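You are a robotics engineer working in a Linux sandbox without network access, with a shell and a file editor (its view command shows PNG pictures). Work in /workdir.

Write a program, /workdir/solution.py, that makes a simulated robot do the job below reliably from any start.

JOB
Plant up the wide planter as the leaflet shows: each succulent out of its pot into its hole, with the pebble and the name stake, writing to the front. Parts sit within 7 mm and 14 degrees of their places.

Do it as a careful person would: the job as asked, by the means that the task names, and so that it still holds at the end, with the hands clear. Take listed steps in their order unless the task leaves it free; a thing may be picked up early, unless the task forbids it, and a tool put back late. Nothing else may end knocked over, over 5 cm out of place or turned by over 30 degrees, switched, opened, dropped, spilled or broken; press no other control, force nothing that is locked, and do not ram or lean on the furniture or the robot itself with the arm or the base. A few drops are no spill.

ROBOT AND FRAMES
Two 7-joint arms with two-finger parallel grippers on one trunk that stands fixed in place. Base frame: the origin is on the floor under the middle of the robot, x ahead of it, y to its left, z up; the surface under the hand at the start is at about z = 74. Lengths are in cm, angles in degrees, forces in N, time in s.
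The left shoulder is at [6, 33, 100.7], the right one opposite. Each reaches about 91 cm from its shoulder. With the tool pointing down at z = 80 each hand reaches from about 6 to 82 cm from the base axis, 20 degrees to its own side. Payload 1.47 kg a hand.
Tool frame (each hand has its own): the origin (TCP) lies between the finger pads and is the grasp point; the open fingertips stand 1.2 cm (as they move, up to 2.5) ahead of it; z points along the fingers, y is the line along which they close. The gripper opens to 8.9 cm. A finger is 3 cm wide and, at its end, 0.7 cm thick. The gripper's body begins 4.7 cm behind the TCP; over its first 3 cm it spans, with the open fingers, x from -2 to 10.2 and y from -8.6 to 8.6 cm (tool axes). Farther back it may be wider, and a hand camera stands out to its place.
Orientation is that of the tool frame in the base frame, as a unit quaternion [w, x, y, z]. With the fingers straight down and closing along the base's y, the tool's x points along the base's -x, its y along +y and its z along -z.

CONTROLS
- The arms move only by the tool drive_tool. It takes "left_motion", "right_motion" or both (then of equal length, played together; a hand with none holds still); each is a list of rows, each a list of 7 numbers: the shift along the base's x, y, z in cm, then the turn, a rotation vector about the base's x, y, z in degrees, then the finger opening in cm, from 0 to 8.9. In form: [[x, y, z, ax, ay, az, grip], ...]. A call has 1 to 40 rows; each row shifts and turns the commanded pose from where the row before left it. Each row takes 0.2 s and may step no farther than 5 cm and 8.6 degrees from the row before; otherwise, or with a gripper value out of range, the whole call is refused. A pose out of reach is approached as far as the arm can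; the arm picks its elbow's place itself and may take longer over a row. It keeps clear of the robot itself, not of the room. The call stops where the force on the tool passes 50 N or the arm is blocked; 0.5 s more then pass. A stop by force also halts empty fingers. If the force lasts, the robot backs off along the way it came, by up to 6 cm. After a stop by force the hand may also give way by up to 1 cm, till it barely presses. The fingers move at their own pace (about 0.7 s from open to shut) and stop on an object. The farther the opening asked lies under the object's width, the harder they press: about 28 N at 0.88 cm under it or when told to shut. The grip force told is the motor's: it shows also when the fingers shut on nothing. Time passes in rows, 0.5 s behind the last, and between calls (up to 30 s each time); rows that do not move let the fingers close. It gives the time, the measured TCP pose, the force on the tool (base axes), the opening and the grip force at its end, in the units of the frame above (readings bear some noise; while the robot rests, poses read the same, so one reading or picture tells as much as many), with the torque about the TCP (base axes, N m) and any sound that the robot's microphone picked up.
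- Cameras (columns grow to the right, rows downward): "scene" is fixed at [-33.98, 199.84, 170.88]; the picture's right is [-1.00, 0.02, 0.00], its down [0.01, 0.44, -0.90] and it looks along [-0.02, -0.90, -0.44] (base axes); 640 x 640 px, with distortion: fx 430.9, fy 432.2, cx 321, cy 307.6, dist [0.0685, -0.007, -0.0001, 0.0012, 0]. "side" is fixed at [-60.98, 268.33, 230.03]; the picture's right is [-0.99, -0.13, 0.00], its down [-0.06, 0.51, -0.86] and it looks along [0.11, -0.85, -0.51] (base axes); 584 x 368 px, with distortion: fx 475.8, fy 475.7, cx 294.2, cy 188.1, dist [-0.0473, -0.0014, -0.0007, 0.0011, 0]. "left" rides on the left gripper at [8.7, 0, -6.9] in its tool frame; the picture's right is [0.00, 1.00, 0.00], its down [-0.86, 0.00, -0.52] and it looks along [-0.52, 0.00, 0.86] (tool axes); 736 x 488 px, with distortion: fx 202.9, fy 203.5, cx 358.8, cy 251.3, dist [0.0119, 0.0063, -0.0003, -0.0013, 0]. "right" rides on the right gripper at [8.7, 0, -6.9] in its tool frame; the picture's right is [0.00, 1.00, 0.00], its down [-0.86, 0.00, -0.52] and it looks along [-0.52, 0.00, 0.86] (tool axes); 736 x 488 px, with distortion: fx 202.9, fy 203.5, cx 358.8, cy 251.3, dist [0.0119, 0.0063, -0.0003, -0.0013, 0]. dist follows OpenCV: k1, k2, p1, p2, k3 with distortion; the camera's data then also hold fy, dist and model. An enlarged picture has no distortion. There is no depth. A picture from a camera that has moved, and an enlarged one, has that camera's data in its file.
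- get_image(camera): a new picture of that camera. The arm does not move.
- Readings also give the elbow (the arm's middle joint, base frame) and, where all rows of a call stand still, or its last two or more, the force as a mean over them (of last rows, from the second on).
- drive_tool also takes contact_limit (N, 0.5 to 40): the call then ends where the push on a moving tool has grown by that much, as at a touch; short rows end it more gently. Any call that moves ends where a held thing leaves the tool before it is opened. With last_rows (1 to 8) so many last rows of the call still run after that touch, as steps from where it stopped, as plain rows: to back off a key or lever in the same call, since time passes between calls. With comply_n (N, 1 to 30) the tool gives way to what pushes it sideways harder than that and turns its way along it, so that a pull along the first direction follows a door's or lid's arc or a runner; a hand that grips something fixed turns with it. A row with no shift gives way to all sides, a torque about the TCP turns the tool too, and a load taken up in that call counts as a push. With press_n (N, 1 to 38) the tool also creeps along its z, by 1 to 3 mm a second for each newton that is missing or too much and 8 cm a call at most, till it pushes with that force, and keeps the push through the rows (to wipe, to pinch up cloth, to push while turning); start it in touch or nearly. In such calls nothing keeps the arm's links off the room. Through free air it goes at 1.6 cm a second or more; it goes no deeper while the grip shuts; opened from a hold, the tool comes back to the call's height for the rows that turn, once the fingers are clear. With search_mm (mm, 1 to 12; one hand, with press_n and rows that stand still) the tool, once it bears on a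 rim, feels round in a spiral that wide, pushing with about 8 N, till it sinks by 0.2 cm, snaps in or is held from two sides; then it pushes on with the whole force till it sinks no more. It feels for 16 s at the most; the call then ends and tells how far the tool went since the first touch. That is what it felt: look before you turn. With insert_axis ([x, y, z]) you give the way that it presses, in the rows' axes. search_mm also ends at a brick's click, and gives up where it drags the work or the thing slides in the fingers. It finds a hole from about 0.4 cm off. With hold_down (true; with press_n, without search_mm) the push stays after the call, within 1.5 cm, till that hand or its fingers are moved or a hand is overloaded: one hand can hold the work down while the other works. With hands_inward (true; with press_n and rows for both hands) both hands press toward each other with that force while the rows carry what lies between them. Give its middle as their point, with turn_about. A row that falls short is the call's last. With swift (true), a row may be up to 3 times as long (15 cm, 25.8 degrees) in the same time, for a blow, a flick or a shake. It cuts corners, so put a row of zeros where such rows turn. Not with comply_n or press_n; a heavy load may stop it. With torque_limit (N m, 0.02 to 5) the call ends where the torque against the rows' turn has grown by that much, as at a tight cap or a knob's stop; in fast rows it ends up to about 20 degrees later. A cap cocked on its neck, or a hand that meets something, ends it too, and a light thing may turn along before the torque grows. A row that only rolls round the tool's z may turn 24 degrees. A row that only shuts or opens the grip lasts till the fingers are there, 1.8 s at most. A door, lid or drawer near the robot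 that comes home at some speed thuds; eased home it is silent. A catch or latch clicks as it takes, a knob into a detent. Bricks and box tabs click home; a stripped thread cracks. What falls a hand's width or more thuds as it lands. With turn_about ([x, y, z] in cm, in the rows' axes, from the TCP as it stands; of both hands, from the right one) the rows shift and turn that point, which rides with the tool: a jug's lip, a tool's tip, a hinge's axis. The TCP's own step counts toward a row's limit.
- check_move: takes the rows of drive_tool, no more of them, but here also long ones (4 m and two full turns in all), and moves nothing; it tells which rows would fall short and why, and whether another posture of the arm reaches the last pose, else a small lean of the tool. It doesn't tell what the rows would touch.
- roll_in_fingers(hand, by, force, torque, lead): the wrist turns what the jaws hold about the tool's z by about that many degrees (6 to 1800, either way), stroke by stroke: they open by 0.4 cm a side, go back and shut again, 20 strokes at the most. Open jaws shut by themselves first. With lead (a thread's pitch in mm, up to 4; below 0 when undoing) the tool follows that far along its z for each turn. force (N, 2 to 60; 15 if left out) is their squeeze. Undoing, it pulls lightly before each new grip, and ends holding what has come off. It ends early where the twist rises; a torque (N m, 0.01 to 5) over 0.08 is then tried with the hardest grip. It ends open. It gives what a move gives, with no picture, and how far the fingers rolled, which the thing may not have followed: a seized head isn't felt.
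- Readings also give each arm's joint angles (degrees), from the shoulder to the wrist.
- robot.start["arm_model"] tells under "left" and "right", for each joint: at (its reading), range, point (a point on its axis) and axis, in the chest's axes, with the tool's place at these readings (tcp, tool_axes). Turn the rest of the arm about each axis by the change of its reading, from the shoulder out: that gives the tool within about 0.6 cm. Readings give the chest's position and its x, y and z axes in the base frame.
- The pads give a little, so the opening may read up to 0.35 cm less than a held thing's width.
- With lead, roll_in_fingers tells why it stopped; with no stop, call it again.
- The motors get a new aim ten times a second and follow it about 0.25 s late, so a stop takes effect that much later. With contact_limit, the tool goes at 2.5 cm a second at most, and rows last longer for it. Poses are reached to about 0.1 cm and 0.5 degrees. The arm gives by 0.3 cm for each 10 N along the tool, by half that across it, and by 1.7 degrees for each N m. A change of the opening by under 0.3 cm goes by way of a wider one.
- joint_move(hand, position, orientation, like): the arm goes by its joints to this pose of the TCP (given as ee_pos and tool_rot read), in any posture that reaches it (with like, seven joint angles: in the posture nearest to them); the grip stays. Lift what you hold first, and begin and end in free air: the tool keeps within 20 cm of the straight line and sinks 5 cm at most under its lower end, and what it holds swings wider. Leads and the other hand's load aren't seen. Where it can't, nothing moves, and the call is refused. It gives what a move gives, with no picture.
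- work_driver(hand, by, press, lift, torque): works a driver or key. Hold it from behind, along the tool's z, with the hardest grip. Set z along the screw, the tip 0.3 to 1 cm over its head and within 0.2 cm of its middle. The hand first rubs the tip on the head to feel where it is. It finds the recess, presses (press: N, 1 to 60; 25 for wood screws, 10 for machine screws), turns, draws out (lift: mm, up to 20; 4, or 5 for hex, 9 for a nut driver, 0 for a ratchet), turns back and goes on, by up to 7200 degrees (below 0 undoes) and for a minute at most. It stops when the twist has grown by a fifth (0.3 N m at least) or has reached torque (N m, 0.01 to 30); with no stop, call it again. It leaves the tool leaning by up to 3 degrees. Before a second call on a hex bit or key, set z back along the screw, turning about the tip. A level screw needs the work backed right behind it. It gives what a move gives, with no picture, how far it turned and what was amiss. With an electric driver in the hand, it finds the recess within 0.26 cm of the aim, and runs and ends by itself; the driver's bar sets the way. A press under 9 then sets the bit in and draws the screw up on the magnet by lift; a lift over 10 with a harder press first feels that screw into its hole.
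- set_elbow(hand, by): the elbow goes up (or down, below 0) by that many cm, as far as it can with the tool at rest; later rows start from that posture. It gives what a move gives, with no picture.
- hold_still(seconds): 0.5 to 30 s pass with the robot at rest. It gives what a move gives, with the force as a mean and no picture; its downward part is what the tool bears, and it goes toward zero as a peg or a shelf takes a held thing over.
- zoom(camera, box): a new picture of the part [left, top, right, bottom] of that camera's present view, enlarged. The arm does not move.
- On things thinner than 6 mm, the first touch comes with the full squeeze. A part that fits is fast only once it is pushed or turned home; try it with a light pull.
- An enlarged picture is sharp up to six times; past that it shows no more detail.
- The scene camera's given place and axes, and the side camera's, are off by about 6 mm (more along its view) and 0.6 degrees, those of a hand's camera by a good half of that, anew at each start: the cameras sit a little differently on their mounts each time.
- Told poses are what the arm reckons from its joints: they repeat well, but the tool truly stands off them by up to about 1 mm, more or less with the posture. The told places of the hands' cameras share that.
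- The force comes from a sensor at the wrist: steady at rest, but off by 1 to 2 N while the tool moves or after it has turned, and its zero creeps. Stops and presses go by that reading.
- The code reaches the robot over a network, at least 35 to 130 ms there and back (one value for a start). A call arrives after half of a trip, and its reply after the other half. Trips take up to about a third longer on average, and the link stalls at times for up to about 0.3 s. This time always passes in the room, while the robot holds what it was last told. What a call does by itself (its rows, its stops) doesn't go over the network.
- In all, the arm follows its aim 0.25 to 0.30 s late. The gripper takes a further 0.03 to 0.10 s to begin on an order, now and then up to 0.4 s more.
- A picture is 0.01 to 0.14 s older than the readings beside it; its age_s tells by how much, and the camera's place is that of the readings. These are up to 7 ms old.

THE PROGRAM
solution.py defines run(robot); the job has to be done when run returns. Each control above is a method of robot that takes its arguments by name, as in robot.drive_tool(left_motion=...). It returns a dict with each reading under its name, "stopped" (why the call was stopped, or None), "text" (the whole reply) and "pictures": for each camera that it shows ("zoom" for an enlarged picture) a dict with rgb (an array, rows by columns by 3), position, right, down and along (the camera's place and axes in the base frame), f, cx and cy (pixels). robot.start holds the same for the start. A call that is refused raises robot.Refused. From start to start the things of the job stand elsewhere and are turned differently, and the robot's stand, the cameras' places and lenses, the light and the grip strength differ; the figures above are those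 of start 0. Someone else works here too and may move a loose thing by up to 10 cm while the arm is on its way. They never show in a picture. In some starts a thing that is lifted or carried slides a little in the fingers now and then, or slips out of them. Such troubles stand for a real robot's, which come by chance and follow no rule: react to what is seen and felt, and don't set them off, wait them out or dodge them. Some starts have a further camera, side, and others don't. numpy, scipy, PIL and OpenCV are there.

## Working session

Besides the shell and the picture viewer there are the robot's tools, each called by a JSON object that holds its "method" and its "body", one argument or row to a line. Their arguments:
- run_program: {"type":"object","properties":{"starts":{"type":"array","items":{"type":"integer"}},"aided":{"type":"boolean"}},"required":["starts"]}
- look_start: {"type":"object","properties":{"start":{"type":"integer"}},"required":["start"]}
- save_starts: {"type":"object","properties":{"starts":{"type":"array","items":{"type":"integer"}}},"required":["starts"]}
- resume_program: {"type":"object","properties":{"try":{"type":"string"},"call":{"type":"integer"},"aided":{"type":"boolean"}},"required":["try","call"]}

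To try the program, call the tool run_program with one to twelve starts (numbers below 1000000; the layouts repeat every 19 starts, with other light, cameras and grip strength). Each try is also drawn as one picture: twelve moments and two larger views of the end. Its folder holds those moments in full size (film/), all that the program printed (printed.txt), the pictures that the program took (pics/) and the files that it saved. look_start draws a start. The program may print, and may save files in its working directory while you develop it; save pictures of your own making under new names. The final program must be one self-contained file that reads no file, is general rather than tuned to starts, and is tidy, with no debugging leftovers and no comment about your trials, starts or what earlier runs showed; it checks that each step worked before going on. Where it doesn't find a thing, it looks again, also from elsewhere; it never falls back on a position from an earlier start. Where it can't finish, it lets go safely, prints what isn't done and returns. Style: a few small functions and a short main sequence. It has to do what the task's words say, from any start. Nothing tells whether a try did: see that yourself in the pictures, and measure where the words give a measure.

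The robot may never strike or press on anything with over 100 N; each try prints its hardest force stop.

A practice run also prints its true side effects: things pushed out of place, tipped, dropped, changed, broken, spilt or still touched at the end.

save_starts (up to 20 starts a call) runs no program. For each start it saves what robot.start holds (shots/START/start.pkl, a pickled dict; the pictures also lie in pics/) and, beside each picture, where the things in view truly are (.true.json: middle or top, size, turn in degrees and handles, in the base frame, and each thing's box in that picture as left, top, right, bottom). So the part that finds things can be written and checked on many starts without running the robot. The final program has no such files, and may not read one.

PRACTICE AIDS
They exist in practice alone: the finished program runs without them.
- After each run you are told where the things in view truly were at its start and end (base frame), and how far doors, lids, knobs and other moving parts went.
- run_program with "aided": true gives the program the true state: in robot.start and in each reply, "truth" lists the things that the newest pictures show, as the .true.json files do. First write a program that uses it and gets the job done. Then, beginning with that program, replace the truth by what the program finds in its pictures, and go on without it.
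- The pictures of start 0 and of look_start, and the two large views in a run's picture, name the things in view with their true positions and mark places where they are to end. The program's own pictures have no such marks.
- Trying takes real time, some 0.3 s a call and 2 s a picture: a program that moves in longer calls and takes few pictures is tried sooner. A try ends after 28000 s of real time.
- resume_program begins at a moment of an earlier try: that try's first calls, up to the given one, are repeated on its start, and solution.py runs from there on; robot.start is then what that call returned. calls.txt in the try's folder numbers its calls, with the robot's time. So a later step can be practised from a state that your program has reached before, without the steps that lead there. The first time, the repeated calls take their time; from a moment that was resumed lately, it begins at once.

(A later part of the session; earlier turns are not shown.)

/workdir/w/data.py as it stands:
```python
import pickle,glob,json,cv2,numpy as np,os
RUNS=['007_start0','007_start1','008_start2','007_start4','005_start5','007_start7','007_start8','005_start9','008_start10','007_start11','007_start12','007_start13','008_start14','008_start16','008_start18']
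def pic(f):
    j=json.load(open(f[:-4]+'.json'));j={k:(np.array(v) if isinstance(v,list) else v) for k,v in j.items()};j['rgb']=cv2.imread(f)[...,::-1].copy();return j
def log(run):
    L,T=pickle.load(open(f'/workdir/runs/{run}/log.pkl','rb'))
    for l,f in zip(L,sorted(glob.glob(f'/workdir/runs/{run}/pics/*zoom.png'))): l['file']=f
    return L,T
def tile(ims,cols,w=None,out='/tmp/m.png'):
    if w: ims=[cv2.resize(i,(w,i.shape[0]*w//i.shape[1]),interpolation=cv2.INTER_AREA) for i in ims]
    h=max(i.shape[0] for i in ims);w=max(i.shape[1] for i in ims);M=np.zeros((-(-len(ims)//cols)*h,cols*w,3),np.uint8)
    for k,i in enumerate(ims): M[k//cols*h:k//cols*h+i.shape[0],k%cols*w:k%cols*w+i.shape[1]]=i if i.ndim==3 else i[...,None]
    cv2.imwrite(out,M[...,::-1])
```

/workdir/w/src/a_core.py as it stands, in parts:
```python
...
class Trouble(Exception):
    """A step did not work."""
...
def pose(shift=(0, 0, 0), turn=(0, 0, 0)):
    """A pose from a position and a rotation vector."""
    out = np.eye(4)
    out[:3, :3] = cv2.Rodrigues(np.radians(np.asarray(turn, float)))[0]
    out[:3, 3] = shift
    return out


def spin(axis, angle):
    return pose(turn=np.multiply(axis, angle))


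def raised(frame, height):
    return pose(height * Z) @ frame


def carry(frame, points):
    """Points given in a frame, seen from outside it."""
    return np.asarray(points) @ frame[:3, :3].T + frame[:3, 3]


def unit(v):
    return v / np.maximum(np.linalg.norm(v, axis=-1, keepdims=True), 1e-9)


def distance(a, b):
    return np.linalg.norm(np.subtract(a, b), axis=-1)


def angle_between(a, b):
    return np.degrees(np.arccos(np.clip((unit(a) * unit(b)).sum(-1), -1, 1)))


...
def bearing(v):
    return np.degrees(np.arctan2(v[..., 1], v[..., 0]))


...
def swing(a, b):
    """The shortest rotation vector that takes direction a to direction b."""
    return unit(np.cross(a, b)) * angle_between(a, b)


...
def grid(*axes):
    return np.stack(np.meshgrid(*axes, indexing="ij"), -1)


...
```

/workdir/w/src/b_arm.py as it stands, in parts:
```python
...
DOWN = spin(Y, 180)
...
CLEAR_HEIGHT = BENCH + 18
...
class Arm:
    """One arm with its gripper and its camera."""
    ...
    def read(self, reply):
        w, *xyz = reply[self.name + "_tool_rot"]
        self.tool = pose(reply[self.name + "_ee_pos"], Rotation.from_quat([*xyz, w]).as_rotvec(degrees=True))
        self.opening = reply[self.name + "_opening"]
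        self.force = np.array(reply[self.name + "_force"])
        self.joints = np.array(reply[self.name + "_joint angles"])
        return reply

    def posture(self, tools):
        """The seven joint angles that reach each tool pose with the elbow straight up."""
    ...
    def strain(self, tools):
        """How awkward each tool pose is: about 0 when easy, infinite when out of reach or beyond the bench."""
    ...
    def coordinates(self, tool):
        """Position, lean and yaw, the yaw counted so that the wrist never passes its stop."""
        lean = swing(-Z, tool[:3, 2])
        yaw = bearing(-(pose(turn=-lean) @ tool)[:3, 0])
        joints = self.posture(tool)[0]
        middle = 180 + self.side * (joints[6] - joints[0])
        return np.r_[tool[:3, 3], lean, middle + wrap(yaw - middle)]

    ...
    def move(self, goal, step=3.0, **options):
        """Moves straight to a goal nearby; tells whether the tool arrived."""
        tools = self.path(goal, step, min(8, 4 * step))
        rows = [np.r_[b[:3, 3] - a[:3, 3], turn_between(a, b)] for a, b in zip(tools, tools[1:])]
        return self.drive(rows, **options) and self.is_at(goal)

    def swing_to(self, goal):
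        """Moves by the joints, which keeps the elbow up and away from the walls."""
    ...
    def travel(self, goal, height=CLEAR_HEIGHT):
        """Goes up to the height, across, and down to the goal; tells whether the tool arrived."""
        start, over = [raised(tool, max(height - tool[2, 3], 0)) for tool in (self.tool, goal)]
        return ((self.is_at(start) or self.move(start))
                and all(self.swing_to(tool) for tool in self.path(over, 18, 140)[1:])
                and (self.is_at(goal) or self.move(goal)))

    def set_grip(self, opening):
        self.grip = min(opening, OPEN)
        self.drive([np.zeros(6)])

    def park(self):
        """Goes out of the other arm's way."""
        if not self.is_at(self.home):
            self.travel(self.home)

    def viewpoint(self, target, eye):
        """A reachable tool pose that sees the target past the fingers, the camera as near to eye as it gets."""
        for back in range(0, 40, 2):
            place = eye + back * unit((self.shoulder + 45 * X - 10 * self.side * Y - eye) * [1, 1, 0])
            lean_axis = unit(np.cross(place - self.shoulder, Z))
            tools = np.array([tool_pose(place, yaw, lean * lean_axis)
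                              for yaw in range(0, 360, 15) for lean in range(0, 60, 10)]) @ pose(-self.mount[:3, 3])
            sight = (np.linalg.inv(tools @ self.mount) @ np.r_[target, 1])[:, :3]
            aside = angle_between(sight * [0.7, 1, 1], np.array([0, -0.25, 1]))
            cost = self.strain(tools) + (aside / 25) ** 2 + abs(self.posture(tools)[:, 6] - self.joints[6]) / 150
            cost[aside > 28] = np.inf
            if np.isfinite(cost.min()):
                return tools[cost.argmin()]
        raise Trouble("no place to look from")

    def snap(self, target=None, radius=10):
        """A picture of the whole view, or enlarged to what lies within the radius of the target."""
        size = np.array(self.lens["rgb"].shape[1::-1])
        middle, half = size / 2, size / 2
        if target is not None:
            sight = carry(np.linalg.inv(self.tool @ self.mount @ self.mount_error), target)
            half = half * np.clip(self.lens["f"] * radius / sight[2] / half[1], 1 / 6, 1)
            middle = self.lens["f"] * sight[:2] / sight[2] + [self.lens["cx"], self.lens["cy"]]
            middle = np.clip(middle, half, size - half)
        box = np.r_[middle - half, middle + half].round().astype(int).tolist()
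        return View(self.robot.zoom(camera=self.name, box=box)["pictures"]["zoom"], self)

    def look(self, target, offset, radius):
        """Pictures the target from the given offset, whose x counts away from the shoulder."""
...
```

View /tmp/m.png

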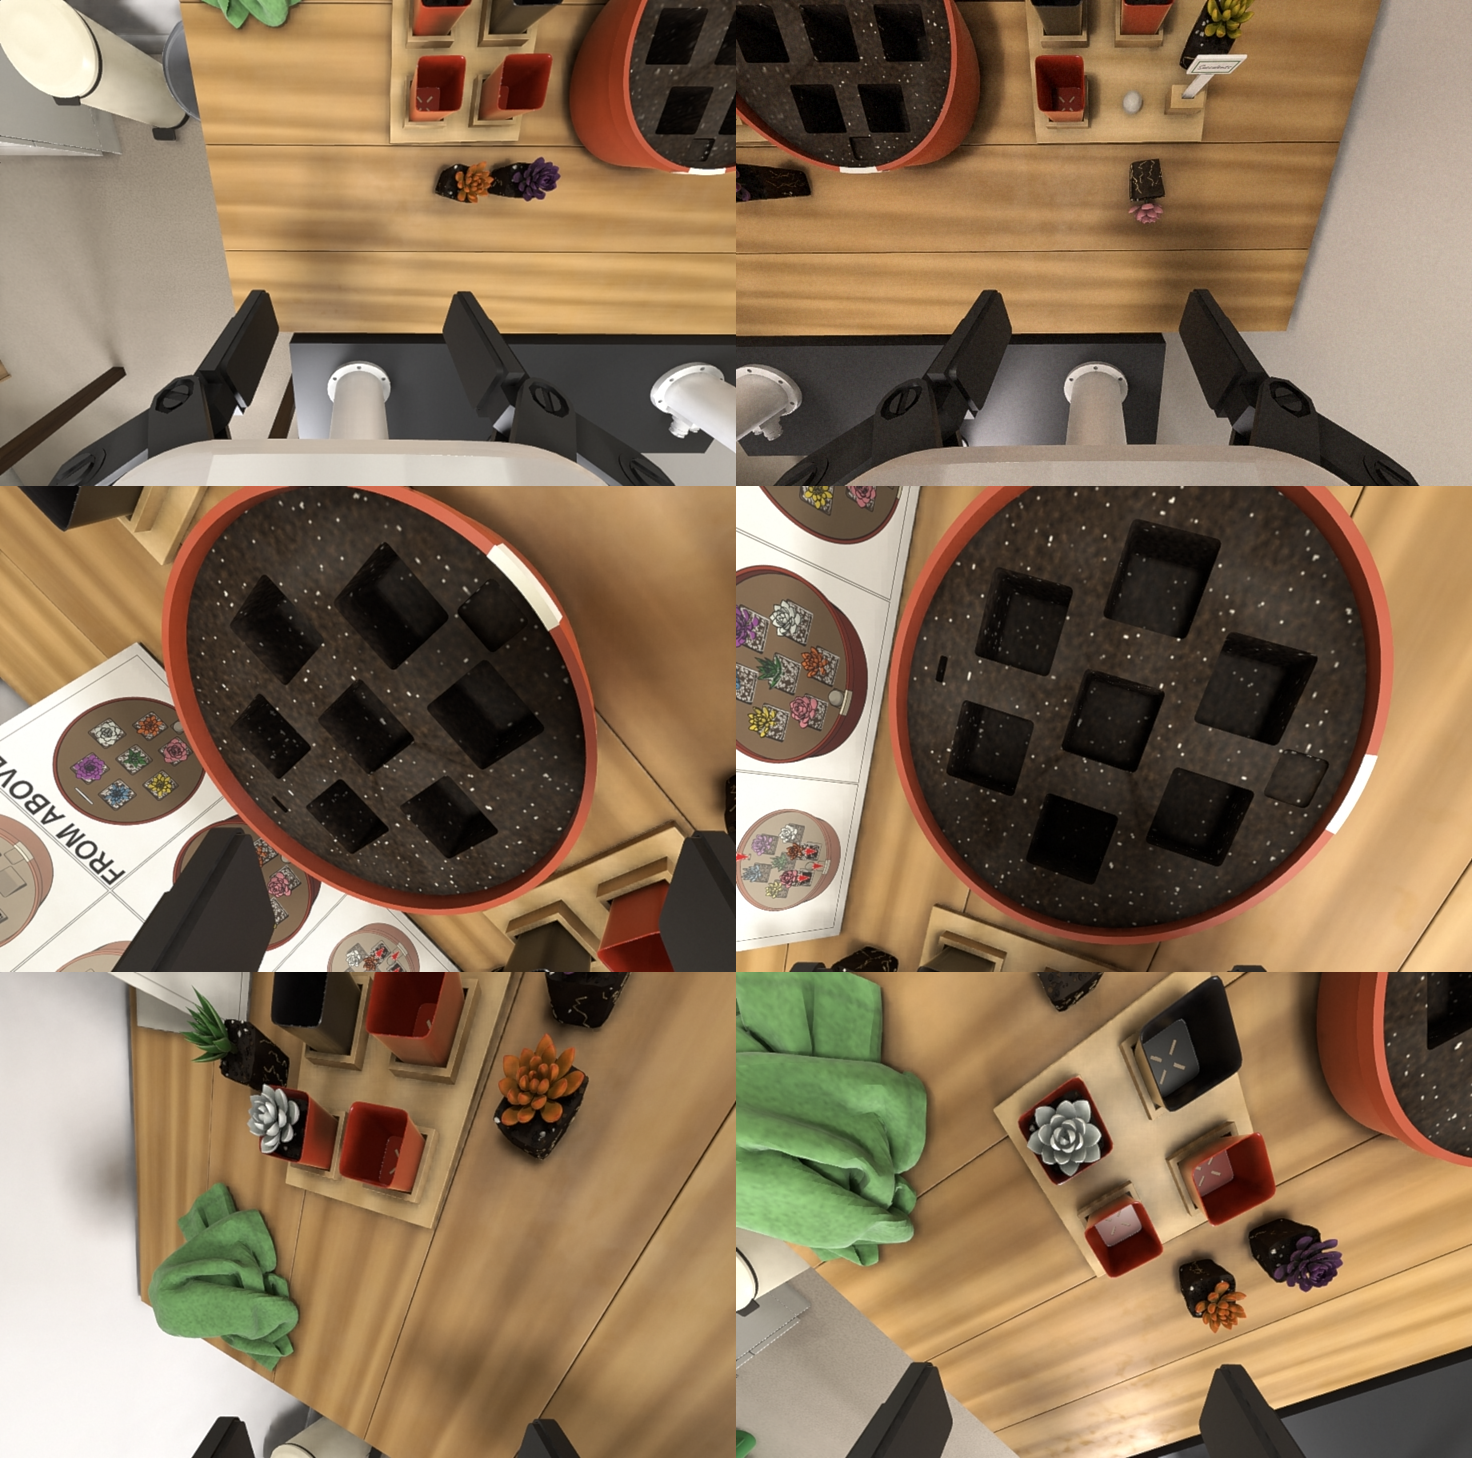

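```bash
cd /workdir/w && cat > t.py <<'E'
from data import *
L,T=log('007_start0')
tile([pic(L[i]['file'])['rgb'][:,90:646] for i in (12,14,15,17,18,20,21,23,34,35,37,39,40,42,43,45)],4,440)
print([ (n,t) for n,t in T.items() if 'size' not in t])
import glob,json
N=['white ghost plant','coppertone sedum','purple aeonium','dwarf aloe','pink echeveria','blue chalk senecio','golden sedum']
for s in range(19):
    D={}
    for f in glob.glob(f'/workdir/shots/{s}/pics/*.true.json'):
        j=json.load(open(f)); j=j if isinstance(j,list) else j.get('things',j)
        for t in j: D[t['name']]=t
    c=D['wide planter']['centre'] if 'wide planter' in D else [np.nan]*3
    print(s,c[:2],' | '.join('%s %.0f,%.0f,%.0f t%d'%(n[:2],*D[n]['centre'],D[n].get('tilt',0)) for n in N))
E
python t.py
```

```text
[('green t-shirt', {'name': 'green t-shirt', 'centre': [73.8, 43.4, 77.2], 'corners': [[83.7, 39.0, 74.2], [66.8, 53.4, 74.4], [63.7, 48.5, 74.4], [78.6, 31.6, 74.8]], 'top_z': 85.1, 'own_corners': [[65.9, 42.9, 74.1], [73.1, 43.8, 74.1], [78.7, 33.6, 74.1], [68.3, 51.1, 74.1]], 'lies_open': 0.2, 'neck': [82.2, 41.2, 74.5]})]
0 [59.5, -6.5] wh 64,25,79 t0 | co 45,20,78 t0 | pu 46,12,78 t0 | dw 73,20,79 t0 | pi 44,-40,76 t85 | bl 64,-39,80 t0 | go 60,-46,79 t0
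1 [59.5, 3.5] wh 63,35,79 t0 | co 71,30,78 t0 | pu 52,44,78 t0 | dw 43,19,76 t86 | pi 44,-31,76 t82 | bl 61,-42,78 t0 | go 73,-22,78 t0
2 [59.5, 3.5] wh 64,36,79 t0 | co 73,33,78 t0 | pu 54,47,76 t86 | dw 48,32,79 t0 | pi 48,-37,78 t0 | bl 48,-28,78 t0 | go 66,-36,79 t0
3 [nan, nan] wh 64,41,79 t0 | co 71,28,78 t0 | pu 45,39,78 t0 | dw 55,33,80 t0 | pi 46,-26,78 t0 | bl 61,-36,78 t0 | go 50,-35,78 t0
4 [64.5, -1.5] wh 69,31,79 t0 | co 58,40,78 t0 | pu 51,26,78 t0 | dw 76,21,79 t0 | pi 69,-24,79 t0 | bl 53,-29,78 t0 | go 78,-31,78 t0
5 [59.5, 8.5] wh 64,41,79 t0 | co 45,35,78 t0 | pu 71,40,78 t0 | dw 50,22,76 t86 | pi 44,-37,76 t82 | bl 61,-37,78 t0 | go 56,-8,79 t18
6 [nan, nan] wh 73,41,79 t0 | co 73,32,79 t0 | pu 52,43,76 t81 | dw 82,36,79 t0 | pi 56,-15,78 t0 | bl 57,-31,78 t0 | go 63,-38,78 t0
7 [59.5, 3.5] wh 64,36,79 t0 | co 74,30,78 t0 | pu 47,31,78 t0 | dw 53,19,79 t19 | pi 48,-22,78 t0 | bl 46,-32,78 t0 | go 72,-31,78 t0
8 [64.5, -6.5] wh 70,27,79 t0 | co 72,10,78 t0 | pu 54,33,78 t0 | dw 46,13,76 t86 | pi 77,-43,78 t0 | bl 69,-54,76 t86 | go 48,-32,76 t86
9 [69.5, -11.5] wh 74,21,79 t0 | co 82,23,78 t0 | pu 57,20,78 t0 | dw 62,28,79 t0 | pi 53,-44,76 t80 | bl 68,-59,78 t0 | go 55,-51,76 t85
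10 [59.5, -6.5] wh 65,25,79 t0 | co 65,16,79 t0 | pu 48,17,78 t0 | dw 59,34,79 t0 | pi 46,-35,78 t0 | bl 72,-42,78 t0 | go 55,-53,78 t0
11 [64.5, -6.5] wh 69,25,79 t0 | co 69,16,79 t0 | pu 64,35,78 t0 | dw 60,9,79 t18 | pi 51,-32,78 t0 | bl 50,-41,78 t0 | go 61,-22,79 t32
12 [69.5, -1.5] wh 74,31,79 t0 | co 70,40,78 t0 | pu 56,25,78 t0 | dw 65,22,80 t0 | pi 65,-48,78 t0 | bl 79,-40,79 t0 | go 56,-31,78 t0
13 [59.5, 8.5] wh 64,41,79 t0 | co 71,35,78 t0 | pu 55,52,76 t84 | dw 47,36,79 t0 | pi 43,-32,76 t80 | bl 62,-37,78 t0 | go 47,-14,78 t0
14 [69.5, -6.5] wh 74,26,79 t0 | co 58,28,78 t0 | pu 69,33,78 t0 | dw 67,10,79 t0 | pi 79,-46,79 t0 | bl 58,-25,78 t0 | go 57,-47,78 t0
15 [nan, nan] wh 74,41,79 t0 | co 83,34,78 t0 | pu 55,31,78 t0 | dw 65,32,80 t0 | pi 58,-31,78 t0 | bl 72,-36,78 t0 | go 54,-19,76 t86
16 [64.5, 3.5] wh 69,36,79 t0 | co 50,37,78 t0 | pu 51,22,78 t0 | dw 60,45,79 t0 | pi 48,-43,76 t85 | bl 63,-42,78 t0 | go 53,-16,78 t0
17 [64.5, 3.5] wh 70,36,79 t0 | co 59,45,78 t0 | pu 50,32,78 t0 | dw 51,22,79 t0 | pi 50,-31,78 t0 | bl 54,-41,78 t0 | go 53,-17,78 t0
18 [59.5, -6.5] wh 64,26,79 t0 | co 73,20,78 t0 | pu 56,34,78 t0 | dw 48,16,79 t0 | pi 72,-43,78 t0 | bl 73,-27,78 t0 | go 63,-46,79 t0
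```

View /tmp/m.png

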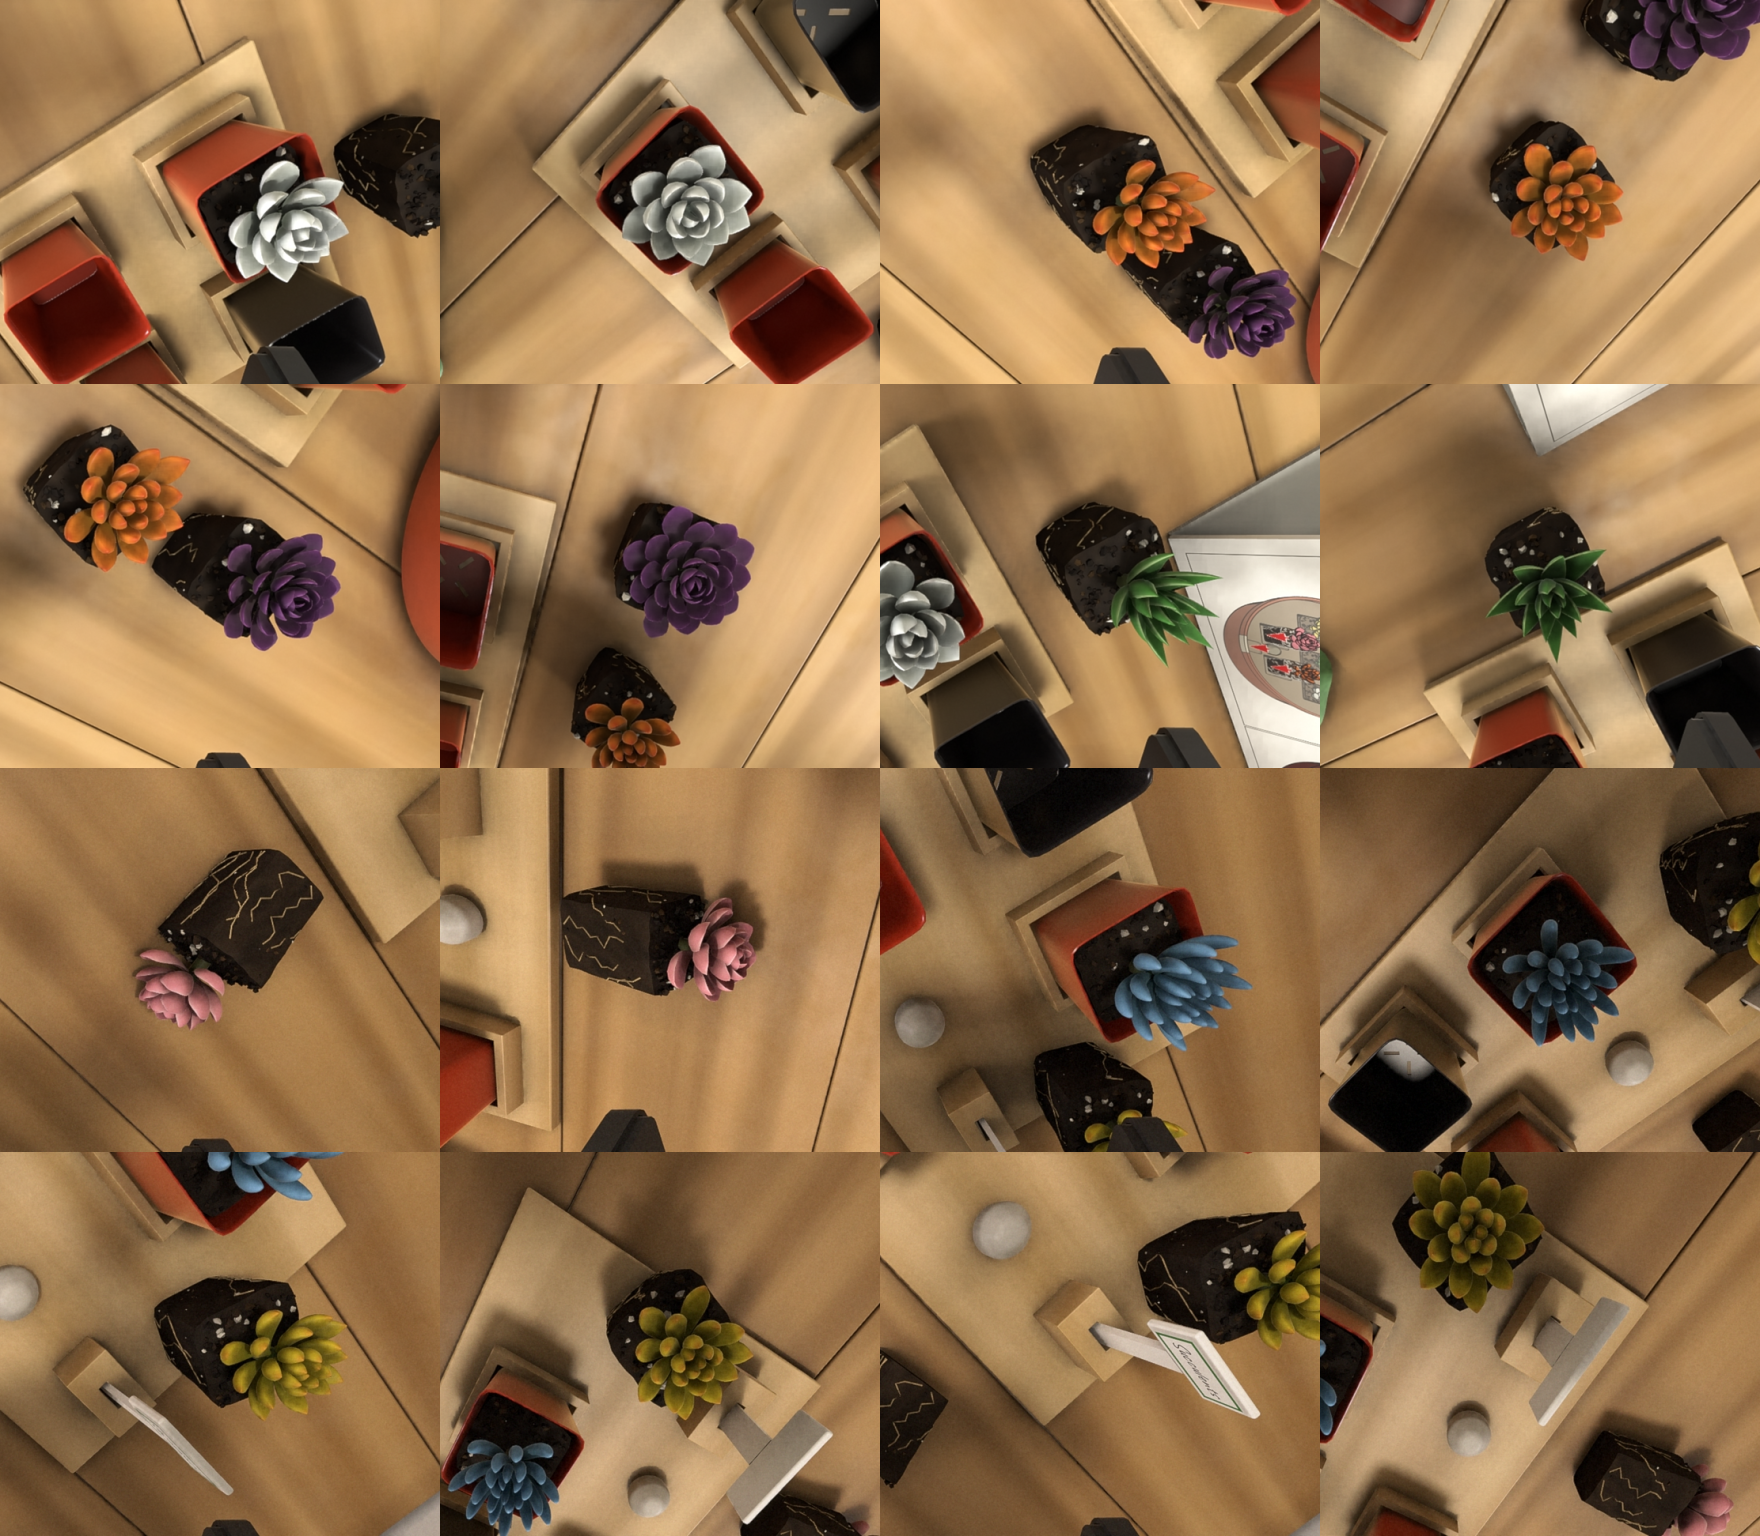

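```bash
cd /workdir && cat > w/exp1.py <<'E'
def camera_pose(picture):
    axes = Rotation.from_matrix(np.array([picture["right"], picture["down"], picture["along"]]).T)
    return pose(picture["position"], axes.as_rotvec(degrees=True))
LOG = []
class View:
    def __init__(self, pic, arm):
        LOG.append(dict(tag=TAG[0], arm=arm.name, tool=arm.tool, opening=arm.opening, joints=arm.joints, other=arm.other.tool, other_opening=arm.other.opening, T=dict(T)))
TAG = ['']
T = {}
def run(robot):
    import pickle
    np.set_printoptions(precision=2, suppress=True)
    arms = [Arm(robot, 'left'), Arm(robot, 'right')]
    T.update({t['name']: t for t in robot.start['truth']})
    class P:
        def __getattr__(s, k):
            def f(**kw):
                try: r = getattr(robot, k)(**kw)
                except robot.Refused as e: print('REFUSED', TAG, e); raise
                T.update({t['name']: t for t in r.get('truth', [])})
                if r['stopped'] or 'out of reach' in r['text']: print(k, TAG, str(r['stopped'])[:50], [l[-90:] for l in r['text'].split('\n') if 'reach' in l])
                return r
            return f
    P.Refused = robot.Refused
    for a in arms: a.robot = P()
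    arms[0].other, arms[1].other = arms[::-1]
    for a in arms: a.swing_to(a.home)
    c = np.array(T['wide planter']['centre']); c[2] = 80.6
    def show(w, n, a):
        t = T[n]; print(' ', w, t['centre'], t['yaw'], t['tilt'], t['foot_top_z'], 'tcp', a.tool[:3, 3], a.opening, a.force)
    for n, h in [('purple aeonium', (6.6, -3.6)), ('blue chalk senecio', (6.6, 3.6)), ('white ghost plant', (0, -7.3)), ('dwarf aloe', (0, 0)), ('name stake', (10.7, 0)), ('golden sedum', (0, 7.3)), ('coppertone sedum', (-6.6, -3.6))]:
        t = T[n]; a = arms[int(t['centre'][1] < c[1])]; TAG[0] = n
        F = pose([*t['centre'][:2], t['foot_top_z'][0]], (t['yaw'] + 90) * Z)
        best = None
        stake = n == 'name stake'
        if stake: F = pose([-.25, 0, 0]) @ F @ spin(Y, 3)
        for yaw in ([180] if stake else range(0, 360, 15)):
            for tilt in range(0, 50, 5):
                G = pose((8.6 if stake else 7.3) * Z) @ spin(Z, yaw) @ DOWN @ spin(Y, tilt) @ pose(-1.0 * Z)
                for k in range(1 if stake else 4):
                    H = pose(c + [*h, 0], 90 * k * Z)
                    cost = a.strain([F @ G, raised(H @ G, 5), raised(H @ G, -5), raised(F @ G, 12)]).sum() + tilt / 30
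                    if best is None or cost < best[0]: best = cost, G, H, yaw, tilt
        cost, G, H, yaw, tilt = best
        print(n, a.name, round(cost, 2), yaw, tilt)
        a.other.park(); a.set_grip(6.8)
        a.travel(raised(F @ G, 8)); a.snap(F[:3, 3] + 5 * Z, 8); show('pre', n, a)
        a.move(F @ G, contact_limit=5); a.set_grip(0); a.snap(F[:3, 3] + 5 * Z, 7); show('grip', n, a)
        a.move(raised(F @ G, 6), 1.5)
        S = pose([40, 10 * a.side, 77]) @ pose(turn=(bearing(np.array([40, 10 * a.side, 77]) - a.shoulder) - bearing(H[:3, 3] - a.shoulder)) * Z) @ pose(-H[:3, 3]) @ H
        a.travel(S @ G, 97); a.snap(S[:3, 3] + 5 * Z, 7); show('spot', n, a)
        o = a.other
        o.travel(o.viewpoint(S[:3, 3] + 4 * Z, S[:3, 3] + [3, 24 * o.side, 18])); o.snap(S[:3, 3] + 4 * Z, 7); o.park()
        a.travel(raised(H @ G, 4), 97); a.snap(H[:3, 3] + 5 * Z, 9); show('over', n, a)
        a.move(raised(H @ G, 0.7), contact_limit=3); a.snap(H[:3, 3] + 3 * Z, 6)
        a.move(raised(H @ G, -6.5), 0.4, contact_limit=3); a.snap(H[:3, 3], 7); show('down', n, a)
        a.set_grip(a.opening + 1.2); a.move(raised(a.tool, 8)); a.snap(H[:3, 3], 7); show('free', n, a)
    TAG[0] = 'end'
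    for a in arms:
        for off in ([-16, -12, 22], [-16, 12, 22], [0, 12, 22], [0, -12, 22], [-2, 0, 28]):
            a.look(c, off, 14.5)
        a.park()
    pickle.dump((LOG, T), open('log.pkl', 'wb'))
E
cat w/src/a_core.py w/src/b_arm.py w/exp1.py > solution.py && python -c "
exec(open('solution.py').read())
G=spin(Z,180)@DOWN@spin(Y,30);print(G.round(2))"
```

```text
[[ 0.87 -0.    0.5   0.  ]
 [-0.   -1.   -0.    0.  ]
 [ 0.5   0.   -0.87  0.  ]
 [ 0.    0.    0.    1.  ]]
```

{"method": "run_program", "body": {
  "starts": [0],
  "aided": true
}}

```text
start 0: the program crashed; ended at 25 s after 15 calls; force stops 0; side effects: bowl black is still touched; picture: runs/009_start0/film.png
truly, at the start (base frame, cm): white ghost plant middle [64.2, 24.8, 79.4], turned -89.0 degrees; coppertone sedum middle [45.3, 19.5, 78.2], turned -105.0 degrees; purple aeonium middle [45.6, 11.9, 78.2], turned -94.0 degrees; dwarf aloe middle [72.9, 19.7, 78.6], turned 90.0 degrees; pink echeveria middle [43.6, -40.2, 76.4], turned -83.0 degrees; blue chalk senecio middle [63.9, -38.6, 79.7], turned -90.0 degrees; golden sedum middle [60.5, -46.1, 79.1], turned 161.0 degrees; name stake middle [55.2, -44.5, 79.7], turned -90.0 degrees; river pebble middle [55.0, -38.0, 76.0], turned -90.0 degrees; golden sedum nursery pot middle [55.0, -29.5, 77.8], turned -90.0 degrees; blue chalk senecio nursery pot middle [64.0, -38.5, 77.8], turned -90.0 degrees; three-pot board middle [59.5, -36.5, 75.7], turned -90.0 degrees; pink echeveria nursery pot middle [64.0, -29.5, 77.8], turned -90.0 degrees; dwarf aloe nursery pot middle [55.4, 15.5, 77.8], turned -89.0 degrees; wide planter middle [59.5, -6.5, 77.9], turned -90.0 degrees; purple aeonium nursery pot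 middle [55.3, 24.5, 77.8], turned -89.0 degrees
truly, at the end (base frame, cm): white ghost plant middle [64.2, 24.8, 79.4], turned -89.0 degrees; coppertone sedum middle [45.3, 19.5, 78.2], turned -105.0 degrees; purple aeonium middle [40.2, 10.2, 81.1], turned -179.0 degrees; dwarf aloe middle [72.9, 19.7, 78.6], turned 90.0 degrees; pink echeveria middle [43.6, -40.2, 76.4], turned -83.0 degrees; blue chalk senecio middle [63.9, -38.6, 79.7], turned -90.0 degrees; golden sedum middle [60.5, -46.1, 79.1], turned 161.0 degrees; name stake middle [55.2, -44.5, 79.7], turned -90.0 degrees; river pebble middle [55.0, -38.0, 76.0], turned -90.0 degrees; dwarf aloe nursery pot middle [55.4, 15.5, 77.8], turned -89.0 degrees; purple aeonium nursery pot middle [55.3, 24.5, 77.8], turned -89.0 degrees; four-pot board middle [59.9, 20.1, 75.1], turned -89.0 degrees; coppertone sedum nursery pot middle [64.4, 15.7, 77.8], turned -89.0 degrees; wide planter middle [59.5, -6.5, 77.9], turned -90.0 degrees; golden sedum nursery pot middle [55.0, -29.5, 77.8], turned -90.0 degrees; white ghost plant nursery pot middle [64.2, 24.7, 77.8], turned -89.0 degrees
purple aeonium left 0.87 225 20
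  pre [45.6, 11.9, 78.2] -94.0 0 [74.0, 82.3] tcp [45.36 11.65 90.31] 6.8 [-0.3 -1.1  1.4]
  grip [45.4, 12.2, 78.2] -94.0 0 [74.0, 82.3] tcp [45.34 11.72 82.23] 4.81 [-0.1  0.   0.2]
  spot [40.2, 10.2, 81.1] -179.0 0 [76.9, 85.3] tcp [39.78 10.19 85.18] 4.81 [-0.1 -0.3 -0.5]
Traceback (most recent call last):
  File "solution.py", line 322, in run
    o.travel(o.viewpoint(S[:3, 3] + 4 * Z, S[:3, 3] + [3, 24 * o.side, 18])); o.snap(S[:3, 3] + 4 * Z, 7); o.park()
             ~~~~~~~~~~~^^^^^^^^^^^^^^^^^^^^^^^^^^^^^^^^^^^^^^^^^^^^^^^^^^^
  File "solution.py", line 247, in viewpoint
    raise Trouble("no place to look from")
<run_path>.Trouble: no place to look from
```

```bash
cd /workdir && python - <<'E'
s=open('w/src/b_arm.py').read()
a=s.index('    def viewpoint'); b=s.index('    def snap')
s=s[:a]+'''    def viewpoint(self, target, eye):
        """A reachable tool pose that sees the target past the fingers, the camera as near to eye as it gets."""
        aims = grid(range(0, 360, 15), [-30, -15, 0], [-40, -20, 0, 20, 40]).reshape(-1, 3)
        turns = np.array([spin(Z, roll) @ spin(X, up) @ spin(Y, aside) for roll, up, aside in aims])
        for back in range(0, 40, 2):
            place = eye + back * unit(self.home[:3, 3] + [12, -10 * self.side, 8] - eye)
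            tools = pose(place, swing(Z, target - place)) @ turns @ np.linalg.inv(self.mount)
            lean = angle_between(tools[:, :3, 2], -Z)
            cost = (self.strain(tools) + (lean / 45) ** 2 + (distance(aims[:, 1:], [-15, 0]) / 35) ** 2
                    + abs(self.posture(tools)[:, 6] - self.joints[6]) / 150)
            cost[(lean > 55) | (tools[:, 2, 3] < CLEAR_HEIGHT - 2)] = np.inf
            if np.isfinite(cost.min()):
                return tools[cost.argmin()]
        raise Trouble("no place to look from")

'''+s[b:]
open('w/src/b_arm.py','w').write(s)
s=open('w/exp1.py').read()
s=s.replace("[40, 10 * a.side, 77]","[37, -3 * a.side, 77]")
s=s.replace("o.travel(o.viewpoint(S[:3, 3] + 4 * Z, S[:3, 3] + [3, 24 * o.side, 18])); o.snap(S[:3, 3] + 4 * Z, 7); o.park()",
"""for off in ([-4, 28 * o.side, 22], [20, 20 * o.side, 22]):
            o.travel(o.viewpoint(S[:3, 3] + 4 * Z, S[:3, 3] + off)); o.snap(S[:3, 3] + 4 * Z, 7)
        o.park()""")
open('w/exp1.py','w').write(s)
E
cat w/src/a_core.py w/src/b_arm.py w/exp1.py > solution.py
cat > w/t.py <<'E'
exec(open('/workdir/solution.py').read())
import pickle
np.set_printoptions(precision=1,suppress=True)
class R: start=pickle.load(open('/workdir/shots/0/start.pkl','rb'))
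for n in ('left','right'):
    o=Arm(R,n)
    S=np.array([37,3*o.side,77])
    for off in ([-4, 28 * o.side, 22], [20, 20 * o.side, 22]):
        t=o.viewpoint(S+4*Z,S+off); print(o.coordinates(t),o.posture(t),o.strain(t),carry(np.linalg.inv(t@o.mount),S+4*Z),(t@o.mount)[:3,3])
E
python w/t.py
```

```text
[ 34.1  20.2  96.6 -25.7  -7.4   0.  272.9] [[  9.4 -44.    0.  159.   29.2  56.5  87.8]] [0.] [ 0.  -0.  33.5] [33. 31. 99.]
[ 47.8  23.5  92.9 -34.1  16.1   0.  148. ] [[ -3.9   7.6  -0.  117.6  33.1  77.8 -49.8]] [0.] [11.1 -8.7 30.4] [57. 23. 99.]
[ 35.1 -20.4  96.6  26.9   0.6  -0.   75.8] [[  6.1 -34.2  -0.  151.4  30.2  63.7  96.4]] [0.] [ 0.   0.  33.5] [ 33. -31.  99.]
[ 54.8 -13.4  93.9   8.8  22.1  -0.   89. ] [[ 15.4  27.6  -0.   83.7  14.1  88.2 103.4]] [0.] [11.5 -0.  31.5] [ 57. -23.  99.]
```

{"method": "run_program", "body": {
  "starts": [0],
  "aided": true
}}

```text
start 0: the program ran to its end; ended at 348 s after 267 calls; force stops 0; side effects: none; picture: runs/010_start0/film.png
truly, at the start (base frame, cm): white ghost plant middle [64.2, 24.8, 79.4], turned -89.0 degrees; coppertone sedum middle [45.3, 19.5, 78.2], turned -105.0 degrees; purple aeonium middle [45.6, 11.9, 78.2], turned -94.0 degrees; dwarf aloe middle [72.9, 19.7, 78.6], turned 90.0 degrees; pink echeveria middle [43.6, -40.2, 76.4], turned -83.0 degrees; blue chalk senecio middle [63.9, -38.6, 79.7], turned -90.0 degrees; golden sedum middle [60.5, -46.1, 79.1], turned 161.0 degrees; name stake middle [55.2, -44.5, 79.7], turned -90.0 degrees; river pebble middle [55.0, -38.0, 76.0], turned -90.0 degrees; golden sedum nursery pot middle [55.0, -29.5, 77.8], turned -90.0 degrees; blue chalk senecio nursery pot middle [64.0, -38.5, 77.8], turned -90.0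 degrees; three-pot board middle [59.5, -36.5, 75.7], turned -90.0 degrees; pink echeveria nursery pot middle [64.0, -29.5, 77.8], turned -90.0 degrees; dwarf aloe nursery pot middle [55.4, 15.5, 77.8], turned -89.0 degrees; wide planter middle [59.5, -6.5, 77.9], turned -90.0 degrees; purple aeonium nursery pot middle [55.3, 24.5, 77.8], turned -89.0 degrees
truly, at the end (base frame, cm): white ghost plant middle [59.6, -13.8, 80.4], turned -180.0 degrees; coppertone sedum middle [53.0, -10.2, 80.4], turned -90.0 degrees; purple aeonium middle [66.3, -10.0, 80.4], turned 180.0 degrees; dwarf aloe middle [59.6, -6.6, 80.8], turned 89.0 degrees; pink echeveria middle [43.6, -40.2, 76.4], turned -83.0 degrees; blue chalk senecio middle [66.0, -3.0, 80.7], turned -1.0 degrees; golden sedum middle [59.8, 0.8, 80.4], turned 89.0 degrees; name stake middle [70.3, -6.5, 82.4], turned -90.0 degrees; river pebble middle [55.0, -38.0, 76.0], turned -90.0 degrees; golden sedum nursery pot middle [55.0, -29.5, 77.8], turned -90.0 degrees; purple aeonium nursery pot middle [55.3, 24.5, 77.8], turned -89.0 degrees; three-pot board middle [59.5, -36.5, 75.7], turned -90.0 degrees; dwarf aloe nursery pot middle [55.4, 15.5, 77.8], turned -89.0 degrees; pink echeveria nursery pot middle [64.0, -29.5, 77.8], turned -90.0 degrees; blue chalk senecio nursery pot middle [64.0, -38.5, 77.8], turned -90.0 degrees; white ghost plant nursery pot middle [64.2, 24.7, 77.8], turned -89.0 degrees
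2.65 19.7  82.16] 4.45 [-0.4  0.   0. ]
  spot [37.0, -3.3, 81.7] 76.0 2 [77.0, 86.4] tcp [36.85 -2.99 85.28] 4.45 [ 0.   0.  -0.8]
  over [59.5, -6.7, 89.4] 89.0 2 [84.7, 94.1] tcp [59.27 -6.42 92.95] 4.45 [-0.2  0.2 -0.3]
drive_tool ['dwarf aloe'] stopped in row 15 (left hand): the force on the to []
  down [59.6, -6.7, 80.8] 89.0 2 [76.2, 85.5] tcp [59.37 -6.42 84.36] 4.45 [ 0.4 -0.2  0.3]
  free [59.6, -6.6, 80.8] 89.0 0 [76.2, 85.4] tcp [59.45 -6.44 92.28] 5.68 [-0.1 -0.1  0.1]
name stake right 0.64 180 10
  pre [55.2, -44.5, 79.7] -90.0 3 [74.9, 84.5] tcp [ 55.26 -44.59  92.47] 6.84 [0.3 0.4 0.2]
  grip [55.2, -44.5, 79.7] -90.0 3 [74.9, 84.5] tcp [ 55.26 -44.39  84.49] 4.41 [-0.1  0.1  0.1]
  spot [37.0, 3.0, 81.8] -63.0 0 [77.0, 86.6] tcp [36.77  2.98 86.63] 4.41 [ 0.3 -0.1 -0.3]
  over [70.2, -6.6, 89.3] -90.0 0 [84.5, 94.1] tcp [69.97 -6.56 94.13] 4.41 [-0.2  0.1 -0.7]
drive_tool ['name stake'] stopped in row 12 (right hand): the force on the t []
  down [70.3, -6.5, 82.4] -91.0 0 [77.6, 87.2] tcp [70.05 -6.47 87.19] 4.41 [-0.3  0.1  0.4]
  free [70.3, -6.5, 82.4] -91.0 0 [77.6, 87.2] tcp [70.06 -6.49 95.22] 5.6 [-0.3  0.   0.3]
golden sedum right 0.02 0 0
  pre [60.5, -46.1, 79.1] 161.0 0 [74.9, 83.3] tcp [ 60.51 -46.02  91.26] 6.8 [0.4 0.3 0.5]
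  grip [60.6, -46.1, 79.1] 161.0 0 [74.9, 83.3] tcp [ 60.47 -46.15  83.18] 4.6 [ 0.   0.1 -0.1]
  spot [37.3, 3.1, 81.3] 107.0 0 [77.0, 85.5] tcp [37.03  3.02 85.36] 4.6 [-0.4  0.5  0. ]
  over [59.8, 0.7, 89.0] 90.0 1 [84.7, 93.2] tcp [59.48  0.73 92.99] 4.6 [-0.8 -0.2  0. ]
drive_tool ['golden sedum'] stopped in row 15 (right hand): the force on the t []
  down [59.8, 0.8, 80.4] 89.0 0 [76.2, 84.6] tcp [59.51  0.83 84.47] 4.6 [0.1 0.1 0.5]
  free [59.8, 0.8, 80.4] 89.0 0 [76.2, 84.6] tcp [59.47  0.8  92.35] 5.83 [-0.2 -0.2 -0.7]
coppertone sedum left 0.07 75 0
  pre [45.3, 19.5, 78.2] -105.0 0 [74.0, 82.4] tcp [45.25 19.48 90.3 ] 6.76 [ 0.2  0.4 -0.9]
  grip [45.3, 19.5, 78.2] -105.0 0 [74.0, 82.4] tcp [45.33 19.56 82.34] 5.07 [ 0.  -0.1 -0.1]
  spot [37.0, -3.1, 81.2] -97.0 0 [77.0, 85.4] tcp [37.03 -3.07 85.39] 5.07 [-0.1  0.  -0.4]
  over [52.8, -10.1, 88.8] -90.0 0 [84.6, 93.0] tcp [ 52.91 -10.05  92.91] 5.07 [-0.3  0.   0. ]
drive_tool ['coppertone sedum'] stopped in row 15 (left hand): the force on the to []
  down [52.9, -10.2, 80.4] -90.0 0 [76.2, 84.6] tcp [ 52.97 -10.11  84.55] 5.07 [0.2 0.1 0.5]
  free [53.0, -10.2, 80.4] -90.0 0 [76.2, 84.6] tcp [ 52.95 -10.12  92.53] 6.23 [-0.1  0.2  0. ]
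```

```bash
cd /workdir/w && head -24 ../runs/010_start0/printed.txt | cut -c1-110 && cat > t.py <<'E'
from data import *
L,T=log('010_start0')
print(len(L))
tile([pic(L[i]['file'])['rgb'] for k in (0,3,4) for i in range(8*k,8*k+8)]+[pic(l['file'])['rgb'] for l in L[-4:]],4,480)
E
python t.py
```

```text
purple aeonium left 0.87 225 20
  pre [45.6, 11.9, 78.2] -94.0 0 [74.0, 82.3] tcp [45.25 11.66 90.14] 6.8 [-1.  -1.4  1.8]
  grip [45.4, 12.3, 78.2] -94.0 0 [74.0, 82.3] tcp [45.35 11.78 82.3 ] 4.81 [0.3 0.1 0.2]
  spot [37.2, -2.9, 81.1] 166.0 0 [76.9, 85.3] tcp [36.8  -2.73 85.24] 4.81 [ 0.1  0.1 -0.2]
  over [66.4, -9.9, 88.6] -179.0 1 [84.5, 92.8] tcp [65.87 -9.87 92.79] 4.81 [ 0.2  0.2 -0.1]
drive_tool ['purple aeonium'] stopped in row 15 (left hand): the force on the to []
  down [66.3, -10.0, 80.4] -180.0 0 [76.2, 84.5] tcp [65.84 -9.94 84.51] 4.81 [ 0.3 -0.8  0.2]
  free [66.3, -10.0, 80.4] 180.0 0 [76.2, 84.5] tcp [65.87 -9.84 92.42] 5.97 [-0.1  0.1 -0.1]
blue chalk senecio right 0.33 90 10
  pre [63.9, -38.6, 79.7] -90.0 0 [75.2, 84.2] tcp [ 63.94 -38.47  92.03] 6.8 [-2.8  1.   0.9]
  grip [63.9, -38.6, 79.7] -90.0 0 [75.2, 84.2] tcp [ 63.86 -38.41  83.46] 4.35 [-0.1 -0.6  0. ]
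  spot [37.1, 2.9, 81.6] 22.0 0 [77.1, 86.1] tcp [36.94  2.86 85.39] 4.35 [-1.1 -0.6  0.1]
  over [66.1, -3.0, 89.1] -1.0 0 [84.6, 93.5] tcp [65.95 -2.92 92.83] 4.35 [-0.7  0.1 -0.2]
drive_tool ['blue chalk senecio'] stopped in row 15 (right hand): the force on the t []
  down [66.0, -2.9, 80.7] -1.0 0 [76.2, 85.2] tcp [65.86 -2.87 84.47] 4.35 [0.1 0.1 0.4]
  free [66.0, -3.0, 80.7] -1.0 0 [76.2, 85.2] tcp [65.82 -2.81 92.5 ] 5.53 [-0.2 -0.2 -0.3]
white ghost plant left 0.6 225 15
  pre [64.2, 24.8, 79.4] -89.0 0 [75.2, 83.6] tcp [63.99 24.67 92.01] 6.76 [ 0.1 -0.3 -0.2]
  grip [64.2, 24.9, 79.4] -89.0 0 [75.2, 83.6] tcp [64.06 24.55 83.48] 4.35 [-0.1 -0.1 -0.1]
  spot [37.1, -2.9, 81.2] 172.0 1 [76.9, 85.4] tcp [36.87 -2.78 85.34] 4.35 [ 0.  -0.4 -0.2]
  over [59.6, -13.8, 88.7] -180.0 1 [84.5, 93.0] tcp [ 59.37 -13.63  92.86] 4.35 [ 0.  -0.2 -0.2]
drive_tool ['white ghost plant'] stopped in row 15 (left hand): the force on the to []
  down [59.6, -13.8, 80.4] -180.0 1 [76.2, 84.6] tcp [ 59.35 -13.66  84.52] 4.35 [0.3 0.  0.2]
  free [59.6, -13.8, 80.4] -180.0 0 [76.2, 84.6] tcp [ 59.26 -13.6   92.5 ] 5.53 [ 0.5 -0.1 -0.5]
73
```

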